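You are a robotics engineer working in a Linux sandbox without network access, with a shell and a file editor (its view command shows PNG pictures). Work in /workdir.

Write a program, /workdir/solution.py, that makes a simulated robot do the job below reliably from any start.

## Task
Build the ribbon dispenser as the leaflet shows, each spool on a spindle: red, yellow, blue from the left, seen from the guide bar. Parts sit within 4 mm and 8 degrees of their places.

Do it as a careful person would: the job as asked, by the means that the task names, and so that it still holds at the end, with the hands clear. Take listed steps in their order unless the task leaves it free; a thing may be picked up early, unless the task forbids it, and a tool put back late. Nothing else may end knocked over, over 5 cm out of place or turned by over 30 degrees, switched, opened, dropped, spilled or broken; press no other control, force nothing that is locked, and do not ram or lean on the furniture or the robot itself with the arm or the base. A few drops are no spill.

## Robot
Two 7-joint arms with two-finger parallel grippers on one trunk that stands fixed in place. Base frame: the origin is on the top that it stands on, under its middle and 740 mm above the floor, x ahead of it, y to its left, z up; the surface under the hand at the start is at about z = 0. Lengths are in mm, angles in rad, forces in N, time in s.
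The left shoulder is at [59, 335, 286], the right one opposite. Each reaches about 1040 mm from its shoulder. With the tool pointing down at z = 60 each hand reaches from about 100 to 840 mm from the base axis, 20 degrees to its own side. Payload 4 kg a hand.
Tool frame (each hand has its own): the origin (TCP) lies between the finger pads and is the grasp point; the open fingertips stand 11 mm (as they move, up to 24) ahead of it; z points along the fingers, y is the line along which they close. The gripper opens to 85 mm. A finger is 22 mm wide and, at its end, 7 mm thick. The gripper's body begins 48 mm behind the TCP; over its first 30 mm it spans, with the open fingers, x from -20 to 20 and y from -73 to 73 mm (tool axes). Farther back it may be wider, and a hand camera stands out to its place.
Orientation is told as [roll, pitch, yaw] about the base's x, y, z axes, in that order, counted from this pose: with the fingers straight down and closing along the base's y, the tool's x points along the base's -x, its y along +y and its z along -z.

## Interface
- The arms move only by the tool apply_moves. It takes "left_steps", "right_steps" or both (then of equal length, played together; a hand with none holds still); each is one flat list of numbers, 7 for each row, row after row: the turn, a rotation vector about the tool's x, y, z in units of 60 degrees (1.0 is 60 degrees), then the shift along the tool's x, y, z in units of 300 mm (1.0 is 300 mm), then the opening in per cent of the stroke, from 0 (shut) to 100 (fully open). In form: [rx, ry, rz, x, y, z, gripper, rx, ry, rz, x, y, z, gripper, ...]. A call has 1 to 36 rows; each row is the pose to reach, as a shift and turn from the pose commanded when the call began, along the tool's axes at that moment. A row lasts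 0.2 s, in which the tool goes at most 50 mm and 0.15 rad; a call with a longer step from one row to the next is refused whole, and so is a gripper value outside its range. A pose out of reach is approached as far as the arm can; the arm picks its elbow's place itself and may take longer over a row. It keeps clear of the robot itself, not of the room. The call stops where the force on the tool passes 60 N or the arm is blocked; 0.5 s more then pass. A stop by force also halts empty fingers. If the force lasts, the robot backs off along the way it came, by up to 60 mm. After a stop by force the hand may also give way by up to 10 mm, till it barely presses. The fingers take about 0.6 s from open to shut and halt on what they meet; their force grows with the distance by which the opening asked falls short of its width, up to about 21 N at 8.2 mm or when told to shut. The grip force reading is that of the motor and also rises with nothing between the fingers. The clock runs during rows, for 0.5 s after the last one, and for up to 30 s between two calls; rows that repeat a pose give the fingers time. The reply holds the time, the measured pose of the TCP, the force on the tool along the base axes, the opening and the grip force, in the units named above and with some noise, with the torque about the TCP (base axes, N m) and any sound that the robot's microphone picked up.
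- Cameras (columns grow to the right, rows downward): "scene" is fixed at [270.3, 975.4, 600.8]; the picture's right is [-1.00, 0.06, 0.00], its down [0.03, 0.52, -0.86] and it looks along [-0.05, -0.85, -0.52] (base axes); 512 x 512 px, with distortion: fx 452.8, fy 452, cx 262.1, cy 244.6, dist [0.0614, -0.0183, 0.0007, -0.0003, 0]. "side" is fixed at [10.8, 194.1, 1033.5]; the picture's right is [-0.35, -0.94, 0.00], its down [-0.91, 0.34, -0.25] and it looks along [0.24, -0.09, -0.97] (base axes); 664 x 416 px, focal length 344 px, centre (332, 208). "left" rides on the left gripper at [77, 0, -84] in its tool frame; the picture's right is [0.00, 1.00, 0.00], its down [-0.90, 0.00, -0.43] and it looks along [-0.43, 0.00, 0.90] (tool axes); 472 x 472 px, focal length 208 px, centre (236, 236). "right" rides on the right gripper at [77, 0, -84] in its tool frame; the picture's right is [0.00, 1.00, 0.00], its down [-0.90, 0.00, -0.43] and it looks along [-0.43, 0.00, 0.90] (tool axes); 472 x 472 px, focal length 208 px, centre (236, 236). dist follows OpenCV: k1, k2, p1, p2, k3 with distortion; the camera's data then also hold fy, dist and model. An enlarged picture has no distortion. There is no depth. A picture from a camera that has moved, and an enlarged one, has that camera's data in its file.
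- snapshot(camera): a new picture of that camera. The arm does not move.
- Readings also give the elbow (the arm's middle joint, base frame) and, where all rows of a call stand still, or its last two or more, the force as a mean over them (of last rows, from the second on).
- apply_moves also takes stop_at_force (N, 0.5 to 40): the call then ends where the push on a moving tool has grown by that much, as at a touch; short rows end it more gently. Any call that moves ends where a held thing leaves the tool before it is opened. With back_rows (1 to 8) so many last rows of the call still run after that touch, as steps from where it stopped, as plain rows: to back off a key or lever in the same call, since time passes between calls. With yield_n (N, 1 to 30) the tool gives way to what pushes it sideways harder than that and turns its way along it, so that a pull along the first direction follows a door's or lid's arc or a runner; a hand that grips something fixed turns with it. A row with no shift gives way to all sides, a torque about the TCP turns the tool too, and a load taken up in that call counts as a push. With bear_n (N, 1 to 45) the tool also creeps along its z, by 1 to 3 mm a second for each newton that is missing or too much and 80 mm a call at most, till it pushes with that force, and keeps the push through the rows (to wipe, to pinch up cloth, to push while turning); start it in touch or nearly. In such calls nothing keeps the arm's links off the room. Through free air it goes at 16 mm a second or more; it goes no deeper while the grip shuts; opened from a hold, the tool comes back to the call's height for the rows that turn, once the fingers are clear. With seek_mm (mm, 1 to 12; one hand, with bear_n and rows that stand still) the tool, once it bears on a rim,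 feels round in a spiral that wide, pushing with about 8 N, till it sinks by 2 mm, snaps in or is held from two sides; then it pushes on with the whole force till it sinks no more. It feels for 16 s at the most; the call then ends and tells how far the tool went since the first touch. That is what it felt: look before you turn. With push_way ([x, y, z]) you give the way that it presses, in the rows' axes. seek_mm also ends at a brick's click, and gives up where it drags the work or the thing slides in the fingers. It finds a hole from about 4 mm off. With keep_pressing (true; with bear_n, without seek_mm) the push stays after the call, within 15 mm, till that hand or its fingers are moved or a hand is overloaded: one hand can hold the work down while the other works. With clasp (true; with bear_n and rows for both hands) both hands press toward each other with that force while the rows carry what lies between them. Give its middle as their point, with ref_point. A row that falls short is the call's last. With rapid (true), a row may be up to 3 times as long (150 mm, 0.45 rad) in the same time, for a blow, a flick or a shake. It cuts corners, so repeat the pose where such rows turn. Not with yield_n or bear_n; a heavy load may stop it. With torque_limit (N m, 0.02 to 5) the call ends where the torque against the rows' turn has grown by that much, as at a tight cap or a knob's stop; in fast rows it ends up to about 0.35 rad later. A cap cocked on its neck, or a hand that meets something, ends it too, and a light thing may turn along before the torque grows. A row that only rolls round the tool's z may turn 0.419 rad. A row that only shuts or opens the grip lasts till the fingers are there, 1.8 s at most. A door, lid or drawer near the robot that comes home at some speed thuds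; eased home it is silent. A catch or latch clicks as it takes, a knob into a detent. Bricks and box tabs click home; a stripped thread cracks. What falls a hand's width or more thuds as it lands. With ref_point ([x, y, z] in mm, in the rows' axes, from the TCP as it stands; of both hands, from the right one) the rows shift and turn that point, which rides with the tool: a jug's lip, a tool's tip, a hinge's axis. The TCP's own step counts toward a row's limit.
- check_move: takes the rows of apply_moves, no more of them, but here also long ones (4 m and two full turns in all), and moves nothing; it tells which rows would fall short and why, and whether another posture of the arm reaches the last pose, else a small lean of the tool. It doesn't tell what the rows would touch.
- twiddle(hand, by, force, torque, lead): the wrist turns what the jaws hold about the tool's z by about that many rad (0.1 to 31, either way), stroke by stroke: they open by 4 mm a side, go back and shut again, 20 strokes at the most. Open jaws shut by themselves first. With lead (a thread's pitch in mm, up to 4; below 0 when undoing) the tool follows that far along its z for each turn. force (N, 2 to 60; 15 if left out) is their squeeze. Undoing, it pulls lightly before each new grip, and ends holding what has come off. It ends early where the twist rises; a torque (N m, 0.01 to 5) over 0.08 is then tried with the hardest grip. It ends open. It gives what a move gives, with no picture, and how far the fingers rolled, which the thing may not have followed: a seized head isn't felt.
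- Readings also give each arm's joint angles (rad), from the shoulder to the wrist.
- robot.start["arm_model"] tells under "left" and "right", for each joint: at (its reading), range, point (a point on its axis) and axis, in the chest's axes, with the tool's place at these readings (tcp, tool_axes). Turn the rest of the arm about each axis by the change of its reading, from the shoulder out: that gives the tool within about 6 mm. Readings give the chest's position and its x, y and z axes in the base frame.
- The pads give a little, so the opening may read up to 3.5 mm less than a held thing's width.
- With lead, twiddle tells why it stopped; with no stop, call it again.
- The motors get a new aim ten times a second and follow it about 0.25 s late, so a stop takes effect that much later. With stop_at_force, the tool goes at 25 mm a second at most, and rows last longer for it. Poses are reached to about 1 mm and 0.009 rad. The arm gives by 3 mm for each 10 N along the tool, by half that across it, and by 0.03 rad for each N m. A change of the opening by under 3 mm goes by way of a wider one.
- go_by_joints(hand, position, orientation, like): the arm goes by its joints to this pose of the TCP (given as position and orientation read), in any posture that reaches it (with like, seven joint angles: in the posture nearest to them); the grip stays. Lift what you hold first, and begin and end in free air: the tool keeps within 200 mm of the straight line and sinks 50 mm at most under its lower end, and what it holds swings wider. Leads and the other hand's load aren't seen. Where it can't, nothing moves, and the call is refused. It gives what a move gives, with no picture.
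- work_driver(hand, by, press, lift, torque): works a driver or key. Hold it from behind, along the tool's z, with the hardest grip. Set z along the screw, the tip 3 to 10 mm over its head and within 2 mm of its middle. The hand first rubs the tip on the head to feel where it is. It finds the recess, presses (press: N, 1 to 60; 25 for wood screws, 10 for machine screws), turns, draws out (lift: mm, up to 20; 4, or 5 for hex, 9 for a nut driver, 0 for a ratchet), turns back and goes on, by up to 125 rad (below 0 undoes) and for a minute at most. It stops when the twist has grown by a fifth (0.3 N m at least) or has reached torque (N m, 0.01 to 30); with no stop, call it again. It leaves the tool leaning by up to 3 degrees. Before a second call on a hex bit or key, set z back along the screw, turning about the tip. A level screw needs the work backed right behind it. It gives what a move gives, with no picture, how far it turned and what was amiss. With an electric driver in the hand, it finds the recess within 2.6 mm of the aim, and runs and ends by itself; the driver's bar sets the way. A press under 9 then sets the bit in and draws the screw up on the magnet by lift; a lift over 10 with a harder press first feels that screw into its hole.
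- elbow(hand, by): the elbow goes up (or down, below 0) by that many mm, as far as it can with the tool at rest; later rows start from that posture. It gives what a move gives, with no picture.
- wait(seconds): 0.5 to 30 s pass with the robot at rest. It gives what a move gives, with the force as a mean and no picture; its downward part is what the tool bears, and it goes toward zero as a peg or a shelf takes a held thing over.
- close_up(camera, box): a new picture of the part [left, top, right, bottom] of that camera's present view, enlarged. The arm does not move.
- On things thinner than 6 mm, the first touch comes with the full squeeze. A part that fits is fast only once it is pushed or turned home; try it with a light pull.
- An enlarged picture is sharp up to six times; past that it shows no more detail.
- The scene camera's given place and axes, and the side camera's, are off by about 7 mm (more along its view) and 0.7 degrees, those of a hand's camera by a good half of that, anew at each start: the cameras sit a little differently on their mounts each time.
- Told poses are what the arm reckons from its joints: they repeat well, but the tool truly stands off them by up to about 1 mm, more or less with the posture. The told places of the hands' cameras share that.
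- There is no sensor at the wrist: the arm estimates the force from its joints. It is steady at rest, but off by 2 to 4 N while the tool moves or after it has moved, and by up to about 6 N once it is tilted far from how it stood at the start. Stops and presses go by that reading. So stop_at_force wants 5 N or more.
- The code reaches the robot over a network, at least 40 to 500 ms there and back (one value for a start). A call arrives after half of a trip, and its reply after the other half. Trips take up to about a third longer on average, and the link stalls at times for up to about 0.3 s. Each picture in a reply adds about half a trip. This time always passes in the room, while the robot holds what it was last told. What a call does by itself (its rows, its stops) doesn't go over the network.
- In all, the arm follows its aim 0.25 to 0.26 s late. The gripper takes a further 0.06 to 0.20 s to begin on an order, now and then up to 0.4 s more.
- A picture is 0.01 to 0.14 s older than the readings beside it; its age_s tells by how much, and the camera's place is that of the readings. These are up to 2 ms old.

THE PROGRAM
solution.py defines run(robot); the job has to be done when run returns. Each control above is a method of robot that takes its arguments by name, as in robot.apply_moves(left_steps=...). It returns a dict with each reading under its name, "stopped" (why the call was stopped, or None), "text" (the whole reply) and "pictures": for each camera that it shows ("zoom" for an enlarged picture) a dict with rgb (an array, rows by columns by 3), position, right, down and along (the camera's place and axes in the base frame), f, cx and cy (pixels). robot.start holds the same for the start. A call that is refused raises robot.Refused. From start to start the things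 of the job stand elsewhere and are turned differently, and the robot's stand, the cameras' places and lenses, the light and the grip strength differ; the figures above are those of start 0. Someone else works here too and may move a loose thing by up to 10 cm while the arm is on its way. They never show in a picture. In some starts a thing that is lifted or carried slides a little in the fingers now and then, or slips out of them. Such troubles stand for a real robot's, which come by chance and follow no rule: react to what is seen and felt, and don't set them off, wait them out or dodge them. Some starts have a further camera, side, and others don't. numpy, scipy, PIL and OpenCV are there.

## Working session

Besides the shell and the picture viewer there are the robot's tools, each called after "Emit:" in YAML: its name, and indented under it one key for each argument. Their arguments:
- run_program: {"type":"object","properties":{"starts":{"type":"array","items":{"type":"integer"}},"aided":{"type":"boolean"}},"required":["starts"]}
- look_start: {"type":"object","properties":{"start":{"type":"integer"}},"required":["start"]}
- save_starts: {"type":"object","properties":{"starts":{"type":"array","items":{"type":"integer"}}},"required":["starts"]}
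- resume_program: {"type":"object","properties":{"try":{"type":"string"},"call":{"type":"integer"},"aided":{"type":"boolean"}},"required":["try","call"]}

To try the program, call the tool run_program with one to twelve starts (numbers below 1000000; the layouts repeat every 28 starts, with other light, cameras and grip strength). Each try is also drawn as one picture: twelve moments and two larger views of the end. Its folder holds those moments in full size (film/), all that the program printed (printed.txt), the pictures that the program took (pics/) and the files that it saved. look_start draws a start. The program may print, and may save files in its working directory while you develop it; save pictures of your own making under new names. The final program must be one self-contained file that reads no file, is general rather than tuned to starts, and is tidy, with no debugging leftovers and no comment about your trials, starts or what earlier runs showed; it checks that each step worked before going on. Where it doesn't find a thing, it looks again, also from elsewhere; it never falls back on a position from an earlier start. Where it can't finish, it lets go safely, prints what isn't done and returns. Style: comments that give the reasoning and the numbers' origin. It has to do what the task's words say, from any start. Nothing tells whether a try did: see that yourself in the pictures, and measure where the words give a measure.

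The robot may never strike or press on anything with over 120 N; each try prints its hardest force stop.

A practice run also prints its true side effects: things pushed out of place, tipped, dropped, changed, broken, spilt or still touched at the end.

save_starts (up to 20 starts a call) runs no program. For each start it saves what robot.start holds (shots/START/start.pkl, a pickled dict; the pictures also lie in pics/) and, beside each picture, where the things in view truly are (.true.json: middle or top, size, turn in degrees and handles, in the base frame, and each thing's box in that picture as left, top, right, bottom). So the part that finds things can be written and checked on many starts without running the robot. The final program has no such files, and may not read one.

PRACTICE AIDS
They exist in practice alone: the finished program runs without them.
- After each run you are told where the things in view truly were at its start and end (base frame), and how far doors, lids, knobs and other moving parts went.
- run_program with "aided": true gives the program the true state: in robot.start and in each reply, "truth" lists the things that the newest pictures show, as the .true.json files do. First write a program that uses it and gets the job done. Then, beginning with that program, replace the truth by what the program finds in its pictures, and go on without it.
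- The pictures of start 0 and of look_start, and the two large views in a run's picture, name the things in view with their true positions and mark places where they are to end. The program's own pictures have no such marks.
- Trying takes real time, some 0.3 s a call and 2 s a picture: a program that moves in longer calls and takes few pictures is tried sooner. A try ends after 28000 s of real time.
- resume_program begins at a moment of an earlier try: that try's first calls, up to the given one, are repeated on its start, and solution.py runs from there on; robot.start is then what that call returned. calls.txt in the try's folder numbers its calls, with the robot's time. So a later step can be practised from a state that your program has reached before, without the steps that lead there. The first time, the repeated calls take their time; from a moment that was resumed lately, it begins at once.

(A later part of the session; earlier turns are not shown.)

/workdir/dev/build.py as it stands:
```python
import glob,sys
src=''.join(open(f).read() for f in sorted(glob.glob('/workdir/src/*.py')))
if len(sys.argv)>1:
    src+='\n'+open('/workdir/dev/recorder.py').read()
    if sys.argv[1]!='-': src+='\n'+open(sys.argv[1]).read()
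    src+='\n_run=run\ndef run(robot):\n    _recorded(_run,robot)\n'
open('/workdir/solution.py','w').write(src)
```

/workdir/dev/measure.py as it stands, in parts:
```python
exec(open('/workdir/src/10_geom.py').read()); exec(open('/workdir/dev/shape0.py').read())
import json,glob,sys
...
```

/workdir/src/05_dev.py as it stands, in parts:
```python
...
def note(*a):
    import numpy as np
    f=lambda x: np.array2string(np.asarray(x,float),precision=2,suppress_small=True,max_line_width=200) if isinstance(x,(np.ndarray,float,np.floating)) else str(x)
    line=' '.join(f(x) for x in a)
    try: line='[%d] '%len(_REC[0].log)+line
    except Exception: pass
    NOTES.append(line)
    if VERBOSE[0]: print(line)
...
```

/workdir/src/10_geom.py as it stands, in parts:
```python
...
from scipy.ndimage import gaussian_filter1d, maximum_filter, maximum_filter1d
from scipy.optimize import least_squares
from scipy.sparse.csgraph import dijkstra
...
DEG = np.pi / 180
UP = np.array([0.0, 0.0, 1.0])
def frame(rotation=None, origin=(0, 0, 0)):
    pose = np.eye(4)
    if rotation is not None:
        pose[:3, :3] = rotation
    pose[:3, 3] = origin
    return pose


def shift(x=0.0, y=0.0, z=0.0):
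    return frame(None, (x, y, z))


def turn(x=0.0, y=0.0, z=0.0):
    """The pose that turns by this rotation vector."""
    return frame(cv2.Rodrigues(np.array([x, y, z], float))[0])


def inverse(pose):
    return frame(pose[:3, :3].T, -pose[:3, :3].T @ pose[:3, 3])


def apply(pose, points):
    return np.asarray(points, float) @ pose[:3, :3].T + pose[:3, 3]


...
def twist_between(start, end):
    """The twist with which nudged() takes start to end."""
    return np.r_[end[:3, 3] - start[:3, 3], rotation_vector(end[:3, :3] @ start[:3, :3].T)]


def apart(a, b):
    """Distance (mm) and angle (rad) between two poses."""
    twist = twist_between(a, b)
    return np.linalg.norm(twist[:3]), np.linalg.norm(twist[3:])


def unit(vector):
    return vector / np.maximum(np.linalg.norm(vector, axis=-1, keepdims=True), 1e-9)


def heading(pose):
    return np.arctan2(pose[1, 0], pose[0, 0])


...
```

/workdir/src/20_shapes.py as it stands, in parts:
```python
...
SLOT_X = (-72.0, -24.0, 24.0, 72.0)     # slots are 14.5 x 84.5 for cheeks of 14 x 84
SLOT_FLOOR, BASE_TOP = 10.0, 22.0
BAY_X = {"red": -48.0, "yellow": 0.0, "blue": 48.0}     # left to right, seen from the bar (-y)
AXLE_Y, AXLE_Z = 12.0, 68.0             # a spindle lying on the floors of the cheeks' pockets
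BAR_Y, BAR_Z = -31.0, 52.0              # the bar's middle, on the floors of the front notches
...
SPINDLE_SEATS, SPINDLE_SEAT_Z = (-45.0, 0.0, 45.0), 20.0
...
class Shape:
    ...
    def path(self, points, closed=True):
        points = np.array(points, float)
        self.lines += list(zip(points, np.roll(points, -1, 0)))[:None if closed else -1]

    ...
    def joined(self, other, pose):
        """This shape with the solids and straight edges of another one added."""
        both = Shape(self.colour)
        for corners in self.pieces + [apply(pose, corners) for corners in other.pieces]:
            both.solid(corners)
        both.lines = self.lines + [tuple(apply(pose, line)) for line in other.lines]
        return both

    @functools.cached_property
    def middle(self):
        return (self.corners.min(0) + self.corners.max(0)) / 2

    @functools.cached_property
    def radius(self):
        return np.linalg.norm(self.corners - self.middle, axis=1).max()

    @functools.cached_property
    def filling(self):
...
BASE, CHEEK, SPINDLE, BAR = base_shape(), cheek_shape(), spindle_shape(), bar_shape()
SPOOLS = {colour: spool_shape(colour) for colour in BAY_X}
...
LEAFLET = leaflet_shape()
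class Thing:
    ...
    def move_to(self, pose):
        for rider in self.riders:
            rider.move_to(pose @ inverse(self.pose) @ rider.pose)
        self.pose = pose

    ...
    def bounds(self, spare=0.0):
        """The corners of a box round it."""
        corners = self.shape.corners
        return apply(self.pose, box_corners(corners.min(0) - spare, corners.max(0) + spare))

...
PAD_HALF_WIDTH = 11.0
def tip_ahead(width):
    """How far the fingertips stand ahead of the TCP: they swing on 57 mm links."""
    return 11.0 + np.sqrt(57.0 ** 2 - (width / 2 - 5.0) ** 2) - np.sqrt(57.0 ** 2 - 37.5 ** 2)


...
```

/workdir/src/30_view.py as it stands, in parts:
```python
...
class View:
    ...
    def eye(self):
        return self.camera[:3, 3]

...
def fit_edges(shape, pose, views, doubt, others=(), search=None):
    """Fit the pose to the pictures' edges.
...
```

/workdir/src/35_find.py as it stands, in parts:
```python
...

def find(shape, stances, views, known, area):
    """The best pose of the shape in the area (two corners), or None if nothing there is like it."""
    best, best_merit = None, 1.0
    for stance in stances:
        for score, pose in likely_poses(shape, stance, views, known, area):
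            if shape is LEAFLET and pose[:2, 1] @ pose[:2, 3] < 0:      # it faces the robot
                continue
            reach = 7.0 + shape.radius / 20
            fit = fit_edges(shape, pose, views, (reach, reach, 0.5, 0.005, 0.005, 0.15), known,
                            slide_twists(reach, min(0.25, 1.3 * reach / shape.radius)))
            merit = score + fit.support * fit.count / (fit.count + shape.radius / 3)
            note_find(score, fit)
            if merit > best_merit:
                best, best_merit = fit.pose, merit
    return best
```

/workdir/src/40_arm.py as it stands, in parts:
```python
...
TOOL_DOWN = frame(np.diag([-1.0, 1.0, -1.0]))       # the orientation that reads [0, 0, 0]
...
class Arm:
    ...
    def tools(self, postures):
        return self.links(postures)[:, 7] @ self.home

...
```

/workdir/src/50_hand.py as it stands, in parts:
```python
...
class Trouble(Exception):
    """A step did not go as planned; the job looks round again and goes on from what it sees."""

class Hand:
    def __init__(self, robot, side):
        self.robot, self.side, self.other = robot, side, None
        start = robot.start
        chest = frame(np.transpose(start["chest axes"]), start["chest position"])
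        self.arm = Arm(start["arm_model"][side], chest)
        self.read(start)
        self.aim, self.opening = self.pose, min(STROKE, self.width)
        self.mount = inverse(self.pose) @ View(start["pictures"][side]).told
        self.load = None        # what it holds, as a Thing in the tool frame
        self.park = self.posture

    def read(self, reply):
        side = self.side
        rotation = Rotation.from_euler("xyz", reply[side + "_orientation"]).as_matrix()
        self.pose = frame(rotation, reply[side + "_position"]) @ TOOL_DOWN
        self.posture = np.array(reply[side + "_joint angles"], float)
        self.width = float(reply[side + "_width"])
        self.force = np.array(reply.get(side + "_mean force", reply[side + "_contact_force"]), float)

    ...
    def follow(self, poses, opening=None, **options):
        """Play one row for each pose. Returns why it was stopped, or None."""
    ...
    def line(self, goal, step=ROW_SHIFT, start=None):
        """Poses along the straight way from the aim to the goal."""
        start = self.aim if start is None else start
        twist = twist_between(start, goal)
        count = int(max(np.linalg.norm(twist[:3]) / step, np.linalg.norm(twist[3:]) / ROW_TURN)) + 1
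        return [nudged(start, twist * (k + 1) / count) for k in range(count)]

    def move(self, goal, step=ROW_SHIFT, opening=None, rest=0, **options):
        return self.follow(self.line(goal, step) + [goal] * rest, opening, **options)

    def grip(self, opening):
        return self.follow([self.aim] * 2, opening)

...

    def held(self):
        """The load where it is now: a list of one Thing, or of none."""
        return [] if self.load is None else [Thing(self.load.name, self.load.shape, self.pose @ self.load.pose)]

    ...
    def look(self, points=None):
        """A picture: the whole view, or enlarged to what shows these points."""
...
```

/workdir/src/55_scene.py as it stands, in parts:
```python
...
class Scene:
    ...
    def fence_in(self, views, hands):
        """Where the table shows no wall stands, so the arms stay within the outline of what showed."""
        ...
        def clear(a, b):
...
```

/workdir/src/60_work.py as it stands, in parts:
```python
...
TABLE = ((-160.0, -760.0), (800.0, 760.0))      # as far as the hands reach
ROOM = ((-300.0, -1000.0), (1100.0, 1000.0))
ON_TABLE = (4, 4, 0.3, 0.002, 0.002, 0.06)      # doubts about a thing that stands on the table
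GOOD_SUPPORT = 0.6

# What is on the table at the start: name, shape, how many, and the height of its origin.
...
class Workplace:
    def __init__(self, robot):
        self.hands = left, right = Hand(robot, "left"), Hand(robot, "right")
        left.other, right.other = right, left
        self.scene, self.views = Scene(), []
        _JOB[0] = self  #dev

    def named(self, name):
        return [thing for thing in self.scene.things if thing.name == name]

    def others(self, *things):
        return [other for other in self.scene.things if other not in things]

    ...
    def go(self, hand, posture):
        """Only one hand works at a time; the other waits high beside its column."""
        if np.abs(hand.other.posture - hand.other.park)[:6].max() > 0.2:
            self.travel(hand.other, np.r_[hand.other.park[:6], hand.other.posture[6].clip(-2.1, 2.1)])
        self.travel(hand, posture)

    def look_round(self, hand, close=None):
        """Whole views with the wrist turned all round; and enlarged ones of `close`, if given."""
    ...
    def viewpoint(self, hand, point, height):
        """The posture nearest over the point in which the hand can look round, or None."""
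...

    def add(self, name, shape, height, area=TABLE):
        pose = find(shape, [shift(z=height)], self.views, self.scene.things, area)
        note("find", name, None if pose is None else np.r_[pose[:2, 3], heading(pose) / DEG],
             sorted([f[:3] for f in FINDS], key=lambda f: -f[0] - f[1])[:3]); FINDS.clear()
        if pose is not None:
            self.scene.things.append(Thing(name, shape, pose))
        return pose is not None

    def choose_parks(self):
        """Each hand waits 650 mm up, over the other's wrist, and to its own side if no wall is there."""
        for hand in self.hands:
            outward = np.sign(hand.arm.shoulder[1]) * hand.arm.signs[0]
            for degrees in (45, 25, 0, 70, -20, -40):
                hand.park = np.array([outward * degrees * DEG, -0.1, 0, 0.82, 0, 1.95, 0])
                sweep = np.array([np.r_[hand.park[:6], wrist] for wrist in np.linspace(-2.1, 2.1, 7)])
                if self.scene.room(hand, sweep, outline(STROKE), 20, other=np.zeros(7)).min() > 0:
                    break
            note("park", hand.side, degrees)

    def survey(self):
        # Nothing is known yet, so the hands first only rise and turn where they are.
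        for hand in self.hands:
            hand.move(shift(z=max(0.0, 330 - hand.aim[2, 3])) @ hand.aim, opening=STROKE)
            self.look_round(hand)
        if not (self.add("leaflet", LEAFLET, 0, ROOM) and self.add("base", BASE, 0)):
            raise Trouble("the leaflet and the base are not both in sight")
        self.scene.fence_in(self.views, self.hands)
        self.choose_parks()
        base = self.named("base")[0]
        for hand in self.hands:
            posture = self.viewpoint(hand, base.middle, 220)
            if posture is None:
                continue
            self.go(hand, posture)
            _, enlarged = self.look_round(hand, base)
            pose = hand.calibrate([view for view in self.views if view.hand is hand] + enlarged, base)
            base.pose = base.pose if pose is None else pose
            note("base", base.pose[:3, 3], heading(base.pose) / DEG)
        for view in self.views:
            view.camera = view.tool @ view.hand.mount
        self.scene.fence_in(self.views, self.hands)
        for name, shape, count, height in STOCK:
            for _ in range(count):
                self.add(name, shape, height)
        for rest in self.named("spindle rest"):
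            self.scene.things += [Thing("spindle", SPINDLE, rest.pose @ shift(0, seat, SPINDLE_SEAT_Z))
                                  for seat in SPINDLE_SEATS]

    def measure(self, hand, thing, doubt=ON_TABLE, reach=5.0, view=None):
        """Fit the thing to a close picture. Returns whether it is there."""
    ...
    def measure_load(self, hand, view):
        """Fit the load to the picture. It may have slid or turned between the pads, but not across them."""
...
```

```bash
cd /workdir && cat > src/58_grasp.py <<'E'

# ----------------------------------------------------------------------------------------------
# Grasps, and choosing the hand and the grasp for a step.
# ----------------------------------------------------------------------------------------------

CARRY_HEIGHT = 115.0    # of a load's underside: over the finished dispenser (96 mm) and a margin
LEANS = np.array([0, 6, -6, 12, -12, 20, -20, 28, -28, 36, -36, 45, -45, 54, -54]) * DEG
FLIPS = (0.0, np.pi)

# The tool's pose in the part's frame, the width held, the openings to come with and to let go.
Grasp = collections.namedtuple("Grasp", "cost tool width opening release")
Plan = collections.namedtuple("Plan", "cost hand part grasp pick place")


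def pinch(point, behind_tips, width, yaw, lean=0.0):
    """The tool that closes to this width on a point, that far behind the fingertips.

    At yaw 0 it closes along y. It leans about its closing line.
    """
    return shift(*point) @ turn(z=yaw) @ TOOL_DOWN @ turn(y=lean) @ shift(z=behind_tips - tip_ahead(width))


GRASPS = {
    # Across the thickness, 29 mm deep, so that the knuckles clear the next cheek. Best is over
    # the centre of mass; the back and the slope serve where something stands close.
    CHEEK: [Grasp(cost, pinch(point, 13, 14, np.pi / 2 + flip, lean), 14, 28, 23)
            for cost, point in ((0.0, (0, 4, 58)), (0.8, (0, 29, 54)), (1.2, (0, -12, 48)))
            for lean in LEANS for flip in FLIPS],
    # By the last 6.5 mm of an end, which overhangs the rest by 8.5 mm.
    SPINDLE: [Grasp(0.0, pinch((21.5 - 6.5 + PAD_HALF_WIDTH, 0, 0), 6, 12, flip), 12, 24, 19) for flip in FLIPS],
    # By the top 6 mm at its middle: deeper, a finger would not fit between bar and spool.
    BAR: [Grasp(abs(lean) * 4, pinch((0, 0, 6.9), 3, 7.6, 0, lean), 7.6, 24, 11.5) for lean in LEANS[:7]],
    # Across the ribbon, between the flanges.
    **{shape: [Grasp(abs(lean) * 5, pinch((0, 0, 0), 8, 53, 0, lean), 53, 64, 61) for lean in LEANS[[0, 3, 4, 5, 6]]]
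       for shape in SPOOLS.values()},
}
ROUND = (SPINDLE, *SPOOLS.values())


def same_poses(shape, pose):
    """All poses in which the part looks as it does in this one."""
    if shape in ROUND:
        return [pose @ turn(x=roll) @ turn(z=flip) for roll in LEANS for flip in FLIPS]
    return [pose @ turn(z=flip) for flip in FLIPS[:2 if shape is BAR else 1]]


def levelled(pose):
    """A round part's pose, rolled about its axis until its z points up as far as it can."""
    return pose @ turn(x=np.arctan2(-pose[2, 1], pose[2, 2]))


def slant_of(tool):
    return np.arccos(np.clip(-tool[2, 2], -1, 1))


def way_to(scene, hand, part, pose, grasp, placing):
    """The way to the part when it is at this pose: empty along the fingers, loaded straight up.

    A spindle goes into its spool lengthwise. Next to the mast, the way up may slant away from it.
    """
    at, shape = pose @ grasp.tool, part.shape
    width = grasp.release if placing else grasp.opening
    rise = (CARRY_HEIGHT - apply(pose, shape.corners)[:, 2].min()) * UP
    if placing and shape is SPINDLE:
        empty = loaded = [42 * np.sign(grasp.tool[0, 3]) * pose[:3, 0]]
    else:
        depth = tip_ahead(width) - apply(inverse(grasp.tool), shape.corners)[:, 2].min()
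        empty = [-at[:3, 2] * min(depth + 10, 50)]
        loaded = [(50 if placing and shape in SPOOLS.values() else 20) * UP]
    load = Thing(part.name, shape, inverse(grasp.tool))
    for slant in (0, 50)[:1 + (np.hypot(*pose[:2, 3]) < 170)]:
        top = rise + slant * unit(pose[:3, 3] * (1, 1, 0) + (40, 0, 0))
        paths = ([*path, path[-1] * (1, 1, 0) + top] for path in (empty, loaded))
        way = scene.way(hand, at, *paths, width, load, part)
        if way is not None:
            return way
    return None


def best_way(scene, hand, part, pose, grasp, placing):
    """The cheapest way over all poses that are the same to the part; upright tools are cheap."""
    best = None
    for same in sorted(same_poses(part.shape, pose), key=lambda same: slant_of(same @ grasp.tool)):
        cost = 2 * slant_of(same @ grasp.tool)
        if cost > 2.1 or (best is not None and cost >= best.cost):
            break
        if placing and part.shape is SPINDLE:       # the fingers stop just short of the flange
            same = same @ shift(0.8 * np.sign(grasp.tool[0, 3]))
        way = way_to(scene, hand, part, same, grasp, placing)
        if way is not None and (best is None or cost + way.cost < best.cost):
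            best = way._replace(cost=cost + way.cost)
    return best


def best_plans(scene, hands, part, targets):
    """For each target pose the cheapest way to take the part and bring it there, or None."""
    best = [None] * len(targets)

    def least_cost(option):
        hand, grasp = option
        lean = 0 if part.shape in ROUND else slant_of(grasp.tool)
        return grasp.cost + 4 * lean + (0.3 if hand.parked() else 0.0)

    for hand, grasp in sorted(itertools.product(hands, GRASPS[part.shape]), key=least_cost):
        hopeful = [k for k, plan in enumerate(best) if plan is None or plan.cost > least_cost((hand, grasp))]
        pick = best_way(scene, hand, part, part.pose, grasp, False) if hopeful else None
        for k in hopeful if pick else []:
            place = best_way(scene, hand, part, targets[k], grasp, True)
            if place is not None:
                cost = grasp.cost + pick.cost + place.cost + (0.3 if hand.parked() else 0.0)
                if best[k] is None or cost < best[k].cost:
                    best[k] = Plan(cost, hand, part, grasp, pick, place)
    return best
E
python3 - <<'E'
s=open('/workdir/src/50_hand.py').read()
s=s.replace('''    def held(self''','''    def parked(self):
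        return np.abs(self.posture - self.park)[:6].max() < 0.25

    def held(self''')
s=s.replace("        self.park = self.posture\n","        self.grasp, self.park = None, self.posture\n")
open('/workdir/src/50_hand.py','w').write(s)
s=open('/workdir/src/35_find.py').read()
s=s.replace('def find(shape, stances, views, known, area):','def find(shape, stances, views, known, area, least_support):').replace("if merit > best_merit:","if merit > best_merit and fit.support > least_support:")
open('/workdir/src/35_find.py','w').write(s)
s=open('/workdir/src/60_work.py').read()
s=s.replace("if np.abs(hand.other.posture - hand.other.park)[:6].max() > 0.2:","if not hand.other.parked():")
a=s.index('    def add(self'); b=s.index('    def choose_parks')
s=s[:a]+'''    def look_down_on(self, point, height=260):
        """Look round over the point, with the hand that gets nearest; a load would block the view."""
        options = [(hand, self.viewpoint(hand, point, height)) for hand in self.hands]
        options = [(np.linalg.norm((hand.arm.tools(posture[None])[0, :3, 3] - point)[:2])
                    + 300 * (hand.load is not None) + 40 * hand.parked(), hand, posture)
                   for hand, posture in options if posture is not None]
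        if options:
            _, hand, posture = min(options, key=lambda option: option[0])
            self.go(hand, posture)
            self.look_round(hand)

    def spot(self, shape, stances, known, least_support=0.72):
        pose = find(shape, stances, self.views, known, ROOM if shape is LEAFLET else TABLE, least_support)
        note("find", shape.colour, None if pose is None else np.r_[pose[:3, 3], heading(pose) / DEG],
             sorted([f[:3] for f in FINDS], key=lambda f: -f[0] - f[1])[:3]); FINDS.clear()
        return pose

    def search(self, name, shape, stances, known, near=None, least_support=0.72):
        """The pose of a thing: from the pictures at hand, else from more and more places."""
        middle = np.array([300.0, 0, 0]) if near is None else near
        lookouts = sorted(LOOKOUTS, key=lambda point: np.linalg.norm(point - middle))
        for point in [None] * bool(self.views) + [near] * (near is not None) + lookouts:
            if point is not None:
                self.look_down_on(point)
            pose = self.spot(shape, stances, known, least_support)
            if pose is not None:
                return pose
        raise Hopeless(f"the {name} is nowhere to be seen")

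    def add(self, name, shape, height=0, least_support=0.72):
        pose = self.search(name, shape, [shift(z=height)], self.scene.things, None, least_support)
        self.scene.things.append(Thing(name, shape, pose))
        return self.scene.things[-1]

'''+s[b:]
s=s.replace('''        if not (self.add("leaflet", LEAFLET, 0, ROOM) and self.add("base", BASE, 0)):
            raise Trouble("the leaflet and the base are not both in sight")
        self.scene.fence_in(self.views, self.hands)
        self.choose_parks()
        base = self.named("base")[0]
''','''        # Till the cameras are calibrated their pictures disagree by some mm, so less support will do.
        pose = self.spot(LEAFLET, [np.eye(4)], [], 0.45)
        if pose is None:
            raise Hopeless("the leaflet is not in sight")
        self.scene.things.append(Thing("leaflet", LEAFLET, pose))
        self.scene.fence_in(self.views, self.hands)
        self.choose_parks()
        self.base = base = self.add("base", BASE, 0, 0.55)
''')
s=s.replace('''        for rest in self.named("spindle rest"):
            self.scene.things += [Thing("spindle", SPINDLE, rest.pose @ shift(0, seat, SPINDLE_SEAT_Z))
                                  for seat in SPINDLE_SEATS]
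''','''        rest = self.named("spindle rest")[0]
        rest.riders = [Thing("spindle", SPINDLE, rest.pose @ shift(0, seat, SPINDLE_SEAT_Z)) for seat in SPINDLE_SEATS]
        self.scene.things += rest.riders
        self.named("spool rest")[0].riders = [self.named(f"{colour} spool")[0] for colour in BAY_X]
''')
s=s.replace("GOOD_SUPPORT = 0.6\n","GOOD_SUPPORT = 0.65\nLOOKOUTS = [np.array([x, y, 0.0]) for x in (150, 480) for y in (-480, -160, 160, 480)]\n")
s=s.replace("self.scene, self.views = Scene(), []","self.scene, self.views, self.base = Scene(), [], None")
open('/workdir/src/60_work.py','w').write(s)
s=open('/workdir/src/50_hand.py').read()
s=s.replace('''class Hand:
''','''class Hopeless(Exception):
    """The job cannot be finished."""


class Hand:
''')
open('/workdir/src/50_hand.py','w').write(s)
s=open('/workdir/src/10_geom.py').read()
s=s.replace("import least_squares","import least_squares, linear_sum_assignment")
open('/workdir/src/10_geom.py','w').write(s)
E
cat > src/70_job.py <<'E'

# ----------------------------------------------------------------------------------------------
# The job, in the leaflet's order: four cheeks, the red, yellow and blue spool, the guide bar.
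# ----------------------------------------------------------------------------------------------

CHEEK_SEATS = [shift(x, 0, SLOT_FLOOR) for x in SLOT_X]
SPOOL_BAYS = {colour: shift(x, AXLE_Y, AXLE_Z - 0.5) for colour, x in BAY_X.items()}    # hanging on the spindle
BAR_SEAT = shift(0, BAR_Y, BAR_Z)
# The bar is let go 7 mm deep in the notches, tipped forward: so the hind finger clears the spool.
BAR_RELEASE = shift(0, BAR_Y, 49) @ turn(x=8 * DEG) @ shift(z=9.9)
BASE_DOUBT = (3, 3, 1, 0.004, 0.004, 0.03)
UNREACHABLE = 100.0


class Lost(Trouble):
    """A thing is not where it was last seen."""

    def __init__(self, thing):
        super().__init__(f"the {thing.name} is not where it was")
        self.thing = thing


class Builder(Workplace):
    def __init__(self, robot):
        super().__init__(robot)
        self.free_slots = list(CHEEK_SEATS)

    # ---- taking and letting go ----

    def holder(self):
        return next((hand for hand in self.hands if hand.load is not None), None)

    def step(self, hand, goal, what, **options):
        why = hand.move(goal, **options)
        if why:
            raise Trouble(f"{what}: {why}")

    def sight(self, hand, thing, doubt=ON_TABLE, view=None):
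        """Measure the thing, which must be about where the plan took it to be."""
        before = thing.pose
        if not self.measure(hand, thing, doubt, view=view):
            raise Lost(thing)
        if apart(before, thing.pose)[0] > 6:
            raise Trouble(f"the {thing.name} has moved")

    def take(self, plan):
        hand, part, grasp, way = plan.hand, plan.part, plan.grasp, plan.pick
        note("take", part.name, hand.side, plan.cost, slant_of(way.at) / DEG, slant_of(plan.place.at) / DEG)
        tool = inverse(part.pose) @ way.at
        self.go(hand, way.empty_posture)
        for corner in way.empty[::-1]:      # someone may have moved it meanwhile
            self.step(hand, shift(*corner) @ part.pose @ tool, "coming down", opening=grasp.opening, rest=2)
            self.sight(hand, part)
        at = part.pose @ tool
        self.step(hand, at, f"reaching round the {part.name}", stop_at_force=12)
        hand.grip(0)
        note("width", hand.width, twist_between(at, hand.pose))
        if not -4 < hand.width - grasp.width < 4:       # the pads give by up to 3.5 mm
            hand.grip(grasp.opening)
            raise Lost(part)
        for thing in [part, *part.riders]:
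            self.scene.things.remove(thing)
        for thing in self.scene.things:
            thing.riders = [rider for rider in thing.riders if rider is not part]
        part.pose = at @ inverse(grasp.tool)
        part.move_to(inverse(hand.pose) @ part.pose)
        hand.load, hand.grasp = part, grasp
        for corner in way.loaded:
            self.step(hand, shift(*corner) @ at, f"lifting the {part.name}", step=20)

    def bring(self, hand, anchor, seats):
        """Carry the load to just before one of the seats on the anchor, looking at both on the way.

        Returns the seat's number, the way, and the load's pose there in the anchor's frame.
        """
        grasp = hand.grasp._replace(tool=inverse(hand.load.pose))
        ways = [best_way(self.scene, hand, hand.load, anchor.pose @ seat, grasp, True) for seat in seats]
        number = next((k for k, way in enumerate(ways) if way is not None), None)
        if number is None:
            raise Trouble(f"the {hand.load.name} can't be put in its place as it is held")
        way = ways[number]
        seat = inverse(anchor.pose) @ way.at @ hand.load.pose
        self.go(hand, way.loaded_posture)
        for corner in way.loaded[::-1]:
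            goal = shift(*corner) @ anchor.pose @ seat @ inverse(hand.load.pose)
            self.step(hand, goal, "coming down", step=20, rest=2)
            self.sight_both(hand, anchor)
        return number, way, seat

    def sight_both(self, hand, anchor):
        """Load and anchor in one picture: the camera's errors then cancel between them."""
        view = hand.look(np.vstack([hand.held()[0].bounds(5), anchor.bounds(3)]))
        if not self.measure_load(hand, view):
            raise Trouble(f"the {hand.load.name} does not sit in the fingers as it should")
        self.sight(hand, anchor, BASE_DOUBT, view)

    def miss(self, hand, anchor, seat):
        """By how much the load is off its seat, along the anchor's axes."""
        return (inverse(anchor.pose) @ hand.pose @ hand.load.pose)[:3, 3] - seat[:3, 3]

    def let_go(self, hand, way):
        part = hand.load
        part.move_to(hand.pose @ part.pose)
        for thing in [part, *part.riders]:
            thing.pose = levelled(thing.pose) if thing.shape in ROUND else thing.pose
            self.scene.things.append(thing)
        hand.load = None
        hand.grip(hand.grasp.release)
        at = hand.aim
        for corner in way.empty:
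            self.step(hand, shift(*corner) @ at, "drawing back", step=20)
        return part

    def lower(self, hand, seat, over):
        """Lower the load into its seat in the base; `over` is how far up it is free of the rim.

        The clearances are a few tenths of a mm, so where it lands on the rim the hand feels round.
        """
        for attempt in range(3):
            goal = self.base.pose @ seat @ inverse(hand.load.pose)
            self.step(hand, shift(z=over) @ goal, "lining up", step=20, rest=1)
            why = hand.move(shift(z=-0.7) @ goal, step=5, stop_at_force=8)
            note("lower", why, self.miss(hand, self.base, seat), hand.force)
            if self.miss(hand, self.base, seat)[2] > 2.5:
                why = hand.follow([hand.aim] * 2, bear_n=10, seek_mm=3, push_way=(-hand.aim[2, :3]).tolist())
                hand.aim = hand.pose
                note("seek", why, self.miss(hand, self.base, seat), hand.force)
            if self.miss(hand, self.base, seat)[2] < 2.5:
                return
            self.step(hand, shift(z=over + 6) @ goal, "backing off", step=20, rest=2)
            self.sight_both(hand, self.base)
        raise Trouble(f"the {hand.load.name} does not go into its place")

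    def off_seat(self, hand, part, seat):
        """Look at a part that was let go: (mm, rad) from its seat, or None if it isn't near it."""
        hand.move(hand.aim, rest=1)
        view = hand.look(np.vstack([part.bounds(8), self.base.bounds()]))
        self.measure(hand, self.base, BASE_DOUBT, view=view)
        part.pose = self.base.pose @ seat
        fit = fit_edges(part.shape, part.pose, [view], (1, 1, 4, 0.03, 0.03, 0.02), self.others(part),
                        [(0, 0, 9, 0, 0, 0), (0, 0, 0, *0.08 * part.pose[:3, 1])])
        off = twist_between(part.shape.middle_of(part.pose), part.shape.middle_of(fit.pose))
        note("seated", part.name, round(fit.support, 2), fit.count, off * (1, 1, 1, 1e3, 1e3, 1e3))
        if fit.support < GOOD_SUPPORT:
            return None
        return np.linalg.norm(off[:3]), np.linalg.norm(off[3:])

    def confirm(self, hand, part, seat):
        off = self.off_seat(hand, part, seat)
        if off is None or off[0] > 3 or off[1] > 5 * DEG:
            raise Hopeless(f"the {part.name} does not sit in its place")

    # ---- the steps ----

    def cheek_plans(self, base_pose):
        """The plans that fill the free slots at the least cost in all, cheapest first."""
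        targets = [base_pose @ seat for seat in self.free_slots]
        plans = [best_plans(self.scene, self.hands, cheek, targets) for cheek in self.named("cheek")]
        costs = np.array([[UNREACHABLE if plan is None else plan.cost for plan in row] for row in plans])
        pairs = sorted(zip(*linear_sum_assignment(costs)), key=lambda pair: costs[pair])
        return [(costs[row, column], plans[row][column], column) for row, column in pairs]

    def choose_front(self):
        """Both long sides of the base are alike, so the front is the one that suits the hands best."""
        def cost(pose):
            jobs = [(self.named(f"{colour} spool")[0], bay) for colour, bay in SPOOL_BAYS.items()]
            plans = [best_plans(self.scene, self.hands, part, [pose @ seat])[0]
                     for part, seat in jobs + [(self.named("bar")[0], BAR_RELEASE)]]
            total = sum(UNREACHABLE if plan is None else plan.cost for plan in plans) + sum(
                entry[0] for entry in self.cheek_plans(pose))
            note("front", total)
            return total
        self.base.pose = min((self.base.pose @ turn(z=flip) for flip in FLIPS), key=cost)

    def fetch(self, parts, target):
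        plans = [best_plans(self.scene, self.hands, part, [target])[0] for part in parts]
        plans = [plan for plan in plans if plan is not None]
        if not plans:
            raise Hopeless(f"no hand can bring the {parts[0].name} to its place")
        self.take(min(plans, key=lambda plan: plan.cost))

    def set_cheek(self):
        if self.holder() is None:
            _, plan, slot = self.cheek_plans(self.base.pose)[0]
            if plan is None:
                raise Hopeless("no hand can bring a cheek to its slot")
            self.free_slots.insert(0, self.free_slots.pop(slot))
            self.take(plan)
        hand = self.holder()
        number, way, seat = self.bring(hand, self.base, self.free_slots)
        self.lower(hand, seat, 15)
        cheek = self.let_go(hand, way)
        self.confirm(hand, cheek, seat)
        self.scene.things.remove(cheek)     # from now on it counts as a part of the base
        self.base.shape = self.base.shape.joined(CHEEK, self.free_slots.pop(number))

    def thread_spindle(self, spool):
        if self.holder() is None:
            taken = [rider for thing in self.scene.things if thing.shape in ROUND for rider in thing.riders]
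            self.fetch([part for part in self.named("spindle") if part not in taken], spool.pose)
        hand = self.holder()
        _, way, seat = self.bring(hand, spool, [np.eye(4)])
        goal = spool.pose @ seat @ inverse(hand.load.pose)
        self.step(hand, shift(*way.loaded[0] * 0.9) @ goal, "lining up", rest=1)
        for attempt in range(3):
            why = hand.move(shift(z=-0.2) @ spool.pose @ seat @ inverse(hand.load.pose), step=5, stop_at_force=8, rest=2)
            view = hand.look(spool.bounds(12))
            self.measure(hand, spool, BASE_DOUBT, 12, view)
            self.measure_load(hand, view)
            note("thread", why, self.miss(hand, spool, seat), hand.force)
            if abs(self.miss(hand, spool, seat)[0]) < 1:
                spool.riders = [self.let_go(hand, way)]
                return
        raise Trouble(f"the spindle does not go into the {spool.name}")

    def hang_spool(self, spool, bay):
        if self.holder() is None:
            self.fetch([spool], self.base.pose @ bay)
        hand = self.holder()
        _, way, seat = self.bring(hand, self.base, [bay])
        # The spindle has 1 mm of play between the cheeks' ribs, the spool 2 mm between the cheeks.
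        stick_out = (inverse(spool.pose) @ spool.riders[0].pose)[0, 3]
        note("stick out", stick_out)
        self.lower(hand, seat @ shift(-np.clip(stick_out, -1.2, 1.2)), 46)
        self.let_go(hand, way)
        self.confirm(hand, spool, bay)
        self.base.riders.append(spool)

    def lay_bar(self, bar):
        if self.holder() is None:
            self.fetch([bar], self.base.pose @ BAR_RELEASE)
        hand = self.holder()
        _, way, seat = self.bring(hand, self.base, [BAR_RELEASE])
        self.lower(hand, seat, 11)
        self.let_go(hand, way)
        self.confirm(hand, bar, BAR_SEAT)
        self.base.riders.append(bar)

    def next_step(self):
        if self.free_slots:
            return self.set_cheek
        for colour, bay in SPOOL_BAYS.items():
            spool = self.parts[f"{colour} spool"]
            if spool not in self.base.riders:
                if not spool.riders:
                    return functools.partial(self.thread_spindle, spool)
                return functools.partial(self.hang_spool, spool, bay)
        if self.parts["bar"] not in self.base.riders:
            return functools.partial(self.lay_bar, self.parts["bar"])
        return None

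    def build(self):
        self.survey()
        self.parts = {thing.name: thing for thing in self.scene.things}
        self.choose_front()
        while (step := self.next_step()) is not None:
            step()


def run(robot):
    builder = Builder(robot)
    try:
        builder.build()
    except (Trouble, Hopeless) as trouble:
        note("END", trouble)
        print(f"Not finished: {trouble}.")
        for hand in builder.hands:
            if not hand.parked():
                hand.look()
                hand.move(shift(z=60) @ hand.aim); hand.look()
E
python3 - <<'E'
s=open('/workdir/src/20_shapes.py').read()
s=s.replace('''    @functools.cached_property
    def radius''','''    def middle_of(self, pose):
        return pose @ shift(*self.middle)

    @functools.cached_property
    def radius''')
open('/workdir/src/20_shapes.py','w').write(s)
E
cat > dev/notes.sh <<'E'
#!/bin/bash
grep -v "^\[[0-9]*\] \(leg\|park\|${2:-zzz}\)" /workdir/runs/$1*/notes.txt | sed 's/  */ /g; s/\[ /[/g' | cut -c1-${3:-220}
E
chmod +x dev/notes.sh; python3 dev/build.py -
```

```text
(no output)
```

Emit:
run_program:
  starts: [0,6,13]

```text
start 0: the program ran to its end; ended at 352 s after 197 calls; force stops 0; side effects: none; picture: runs/012_start0/film.png
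truly, at the start (base frame, mm): dispenser base middle [359.0, 312.0, 11.0], turned -42.0 degrees; dispenser cheek middle [216.0, 195.0, 37.0], turned -146.0 degrees; dispenser cheek middle [123.0, 62.0, 37.0], turned 58.0 degrees; dispenser cheek middle [87.0, 186.0, 37.0], turned -104.0 degrees; dispenser cheek middle [84.0, -106.0, 37.0], turned -103.0 degrees; spool spindle middle [235.0, -71.0, 20.0], turned 135.0 degrees; red ribbon spool middle [525.0, 353.0, 38.0], turned 132.0 degrees; spool spindle middle [266.0, -102.0, 20.0], turned -44.0 degrees; yellow ribbon spool middle [584.0, 288.0, 38.0], turned 132.0 degrees; spool spindle middle [299.0, -134.0, 20.0], turned 136.0 degrees; blue ribbon spool middle [465.0, 417.0, 38.0], turned 132.0 degrees; guide bar middle [356.0, 78.0, 10.0], turned 74.0 degrees; leaflet middle [556.0, 25.0, 133.0], turned -131.0 degrees; spindle rest middle [267.0, -102.0, 10.0], turned -135.0 degrees; spool rest middle [523.0, 354.0, 8.0], turned -138.0 degrees
truly, at the end (base frame, mm): dispenser base middle [359.0, 312.0, 11.0], turned -42.0 degrees; dispenser cheek middle [412.0, 263.0, 47.0], turned 138.0 degrees; dispenser cheek middle [306.0, 360.0, 47.0], turned 138.0 degrees; dispenser cheek middle [377.0, 296.0, 47.0], turned 138.0 degrees; dispenser cheek middle [341.0, 328.0, 47.0], turned 138.0 degrees; spool spindle middle [386.0, 270.0, 68.0], turned 48.0 degrees; red ribbon spool middle [387.0, 270.0, 67.0], turned 48.0 degrees; spool spindle middle [569.0, 280.0, 36.0], turned -112.0 degrees; yellow ribbon spool middle [553.0, 265.0, 38.0], turned -47.0 degrees; spool spindle middle [299.0, -134.0, 20.0], turned 135.0 degrees; blue ribbon spool middle [465.0, 417.0, 38.0], turned 132.0 degrees; guide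 bar middle [356.0, 78.0, 10.0], turned 74.0 degrees; spool rest middle [523.0, 354.0, 8.0], turned -138.0 degrees; leaflet middle [556.0, 25.0, 133.0], turned -131.0 degrees; ribbon carton middle [891.0, 241.0, 40.0], turned -132.0 degrees
Not finished: the yellow spool is not where it was.
real s 393 cpu 59

start 6: the program ran to its end; ended at 323 s after 147 calls; force stops 0; side effects: none; picture: runs/012_start6/film.png
truly, at the start (base frame, mm): dispenser base middle [415.0, 25.0, 11.0], turned 2.0 degrees; dispenser cheek middle [239.0, -6.0, 37.0], turned 169.0 degrees; dispenser cheek middle [227.0, 125.0, 37.0], turned -26.0 degrees; dispenser cheek middle [111.0, 160.0, 37.0], turned 157.0 degrees; dispenser cheek middle [-8.0, 170.0, 37.0], turned 162.0 degrees; spool spindle middle [172.0, -74.0, 20.0], turned 59.0 degrees; red ribbon spool middle [610.0, 18.0, 38.0], turned 96.0 degrees; spool spindle middle [150.0, -112.0, 20.0], turned -119.0 degrees; yellow ribbon spool middle [619.0, -70.0, 38.0], turned 96.0 degrees; spool spindle middle [126.0, -152.0, 20.0], turned 60.0 degrees; blue ribbon spool middle [602.0, 105.0, 38.0], turned 96.0 degrees; guide bar middle [382.0, -157.0, 10.0], turned -155.0 degrees; leaflet middle [435.0, -330.0, 133.0], turned 176.0 degrees; spool rest middle [610.0, 20.0, 8.0], turned -174.0 degrees; spindle rest middle [149.0, -113.0, 10.0], turned 149.0 degrees
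truly, at the end (base frame, mm): dispenser base middle [415.0, 25.0, 11.0], turned 2.0 degrees; dispenser cheek middle [343.0, 22.0, 47.0], turned 2.0 degrees; dispenser cheek middle [391.0, 24.0, 47.0], turned 2.0 degrees; dispenser cheek middle [439.0, 26.0, 47.0], turned 2.0 degrees; dispenser cheek middle [487.0, 27.0, 47.0], turned 2.0 degrees; spool spindle middle [603.0, 19.0, 26.0], turned 36.0 degrees; red ribbon spool middle [636.0, 25.0, 38.0], turned -84.0 degrees; spool spindle middle [150.0, -113.0, 20.0], turned -121.0 degrees; yellow ribbon spool middle [619.0, -70.0, 38.0], turned 96.0 degrees; spool spindle middle [126.0, -152.0, 20.0], turned 60.0 degrees; blue ribbon spool middle [602.0, 105.0, 38.0], turned 96.0 degrees; guide bar middle [382.0, -157.0, 10.0], turned -155.0 degrees; spool rest middle [610.0, 20.0, 8.0], turned -174.0 degrees; leaflet middle [435.0, -330.0, 133.0], turned 176.0 degrees
Not finished: the red spool is not where it was.
real s 351 cpu 45

start 13: the program ran to its end; ended at 289 s after 150 calls; force stops 0; side effects: none; picture: runs/012_start13/film.png
truly, at the start (base frame, mm): dispenser base middle [263.0, 144.0, 11.0], turned 92.0 degrees; dispenser cheek middle [297.0, -14.0, 37.0], turned -80.0 degrees; dispenser cheek middle [245.0, -87.0, 37.0], turned 100.0 degrees; dispenser cheek middle [148.0, -156.0, 37.0], turned -106.0 degrees; dispenser cheek middle [375.0, -149.0, 37.0], turned -71.0 degrees; spool spindle middle [445.0, -85.0, 20.0], turned -148.0 degrees; red ribbon spool middle [347.0, 388.0, 38.0], turned -159.0 degrees; spool spindle middle [482.0, -62.0, 20.0], turned 33.0 degrees; yellow ribbon spool middle [429.0, 420.0, 38.0], turned -159.0 degrees; spool spindle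 middle [521.0, -37.0, 20.0], turned -147.0 degrees; blue ribbon spool middle [265.0, 356.0, 38.0], turned -159.0 degrees; guide bar middle [402.0, 97.0, 10.0], turned 72.0 degrees; spindle rest middle [483.0, -62.0, 10.0], turned -58.0 degrees; spool rest middle [345.0, 387.0, 8.0], turned -69.0 degrees; leaflet middle [604.0, 218.0, 133.0], turned -92.0 degrees; ribbon carton middle [660.0, 600.0, 40.0], turned -87.0 degrees
truly, at the end (base frame, mm): dispenser base middle [263.0, 144.0, 11.0], turned 92.0 degrees; dispenser cheek middle [266.0, 72.0, 47.0], turned 92.0 degrees; dispenser cheek middle [264.0, 120.0, 47.0], turned 92.0 degrees; dispenser cheek middle [262.0, 168.0, 47.0], turned 92.0 degrees; dispenser cheek middle [261.0, 215.0, 47.0], turned 92.0 degrees; spool spindle middle [348.0, 387.0, 36.0], turned 67.0 degrees; red ribbon spool middle [340.0, 406.0, 38.0], turned -158.0 degrees; spool spindle middle [482.0, -62.0, 20.0], turned 33.0 degrees; yellow ribbon spool middle [429.0, 420.0, 38.0], turned -159.0 degrees; spool spindle middle [521.0, -37.0, 20.0], turned -148.0 degrees; blue ribbon spool middle [265.0, 356.0, 38.0], turned -159.0 degrees; guide bar middle [402.0, 97.0, 10.0], turned 72.0 degrees; spool rest middle [345.0, 387.0, 8.0], turned -69.0 degrees; leaflet middle [604.0, 218.0, 133.0], turned -92.0 degrees; ribbon carton middle [660.0, 600.0, 40.0], turned -87.0 degrees
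Not finished: the red spool is not where it was.
real s 328 cpu 43
```

```bash
cd /workdir; ls; wc -l src/*.py; ls dev; ls -d */ | head -50; cat dev/notes.sh
```

```text
dev
pics
runs
shots
solution.py
src
start0
   10 src/05_dev.py
   77 src/10_geom.py
  297 src/20_shapes.py
  217 src/30_view.py
  102 src/35_find.py
  117 src/40_arm.py
  157 src/50_hand.py
  163 src/55_scene.py
  113 src/58_grasp.py
  173 src/60_work.py
  270 src/70_job.py
 1696 total
build.py
env.py
lib.py
measure.py
mont.py
notes.sh
recorder.py
shape0.py
truth.py
dev/
pics/
runs/
shots/
src/
start0/
#!/bin/bash
grep -v "^\[[0-9]*\] \(leg\|park\|${2:-zzz}\)" /workdir/runs/$1*/notes.txt | sed 's/  */ /g; s/\[ /[/g' | cut -c1-${3:-220}
```

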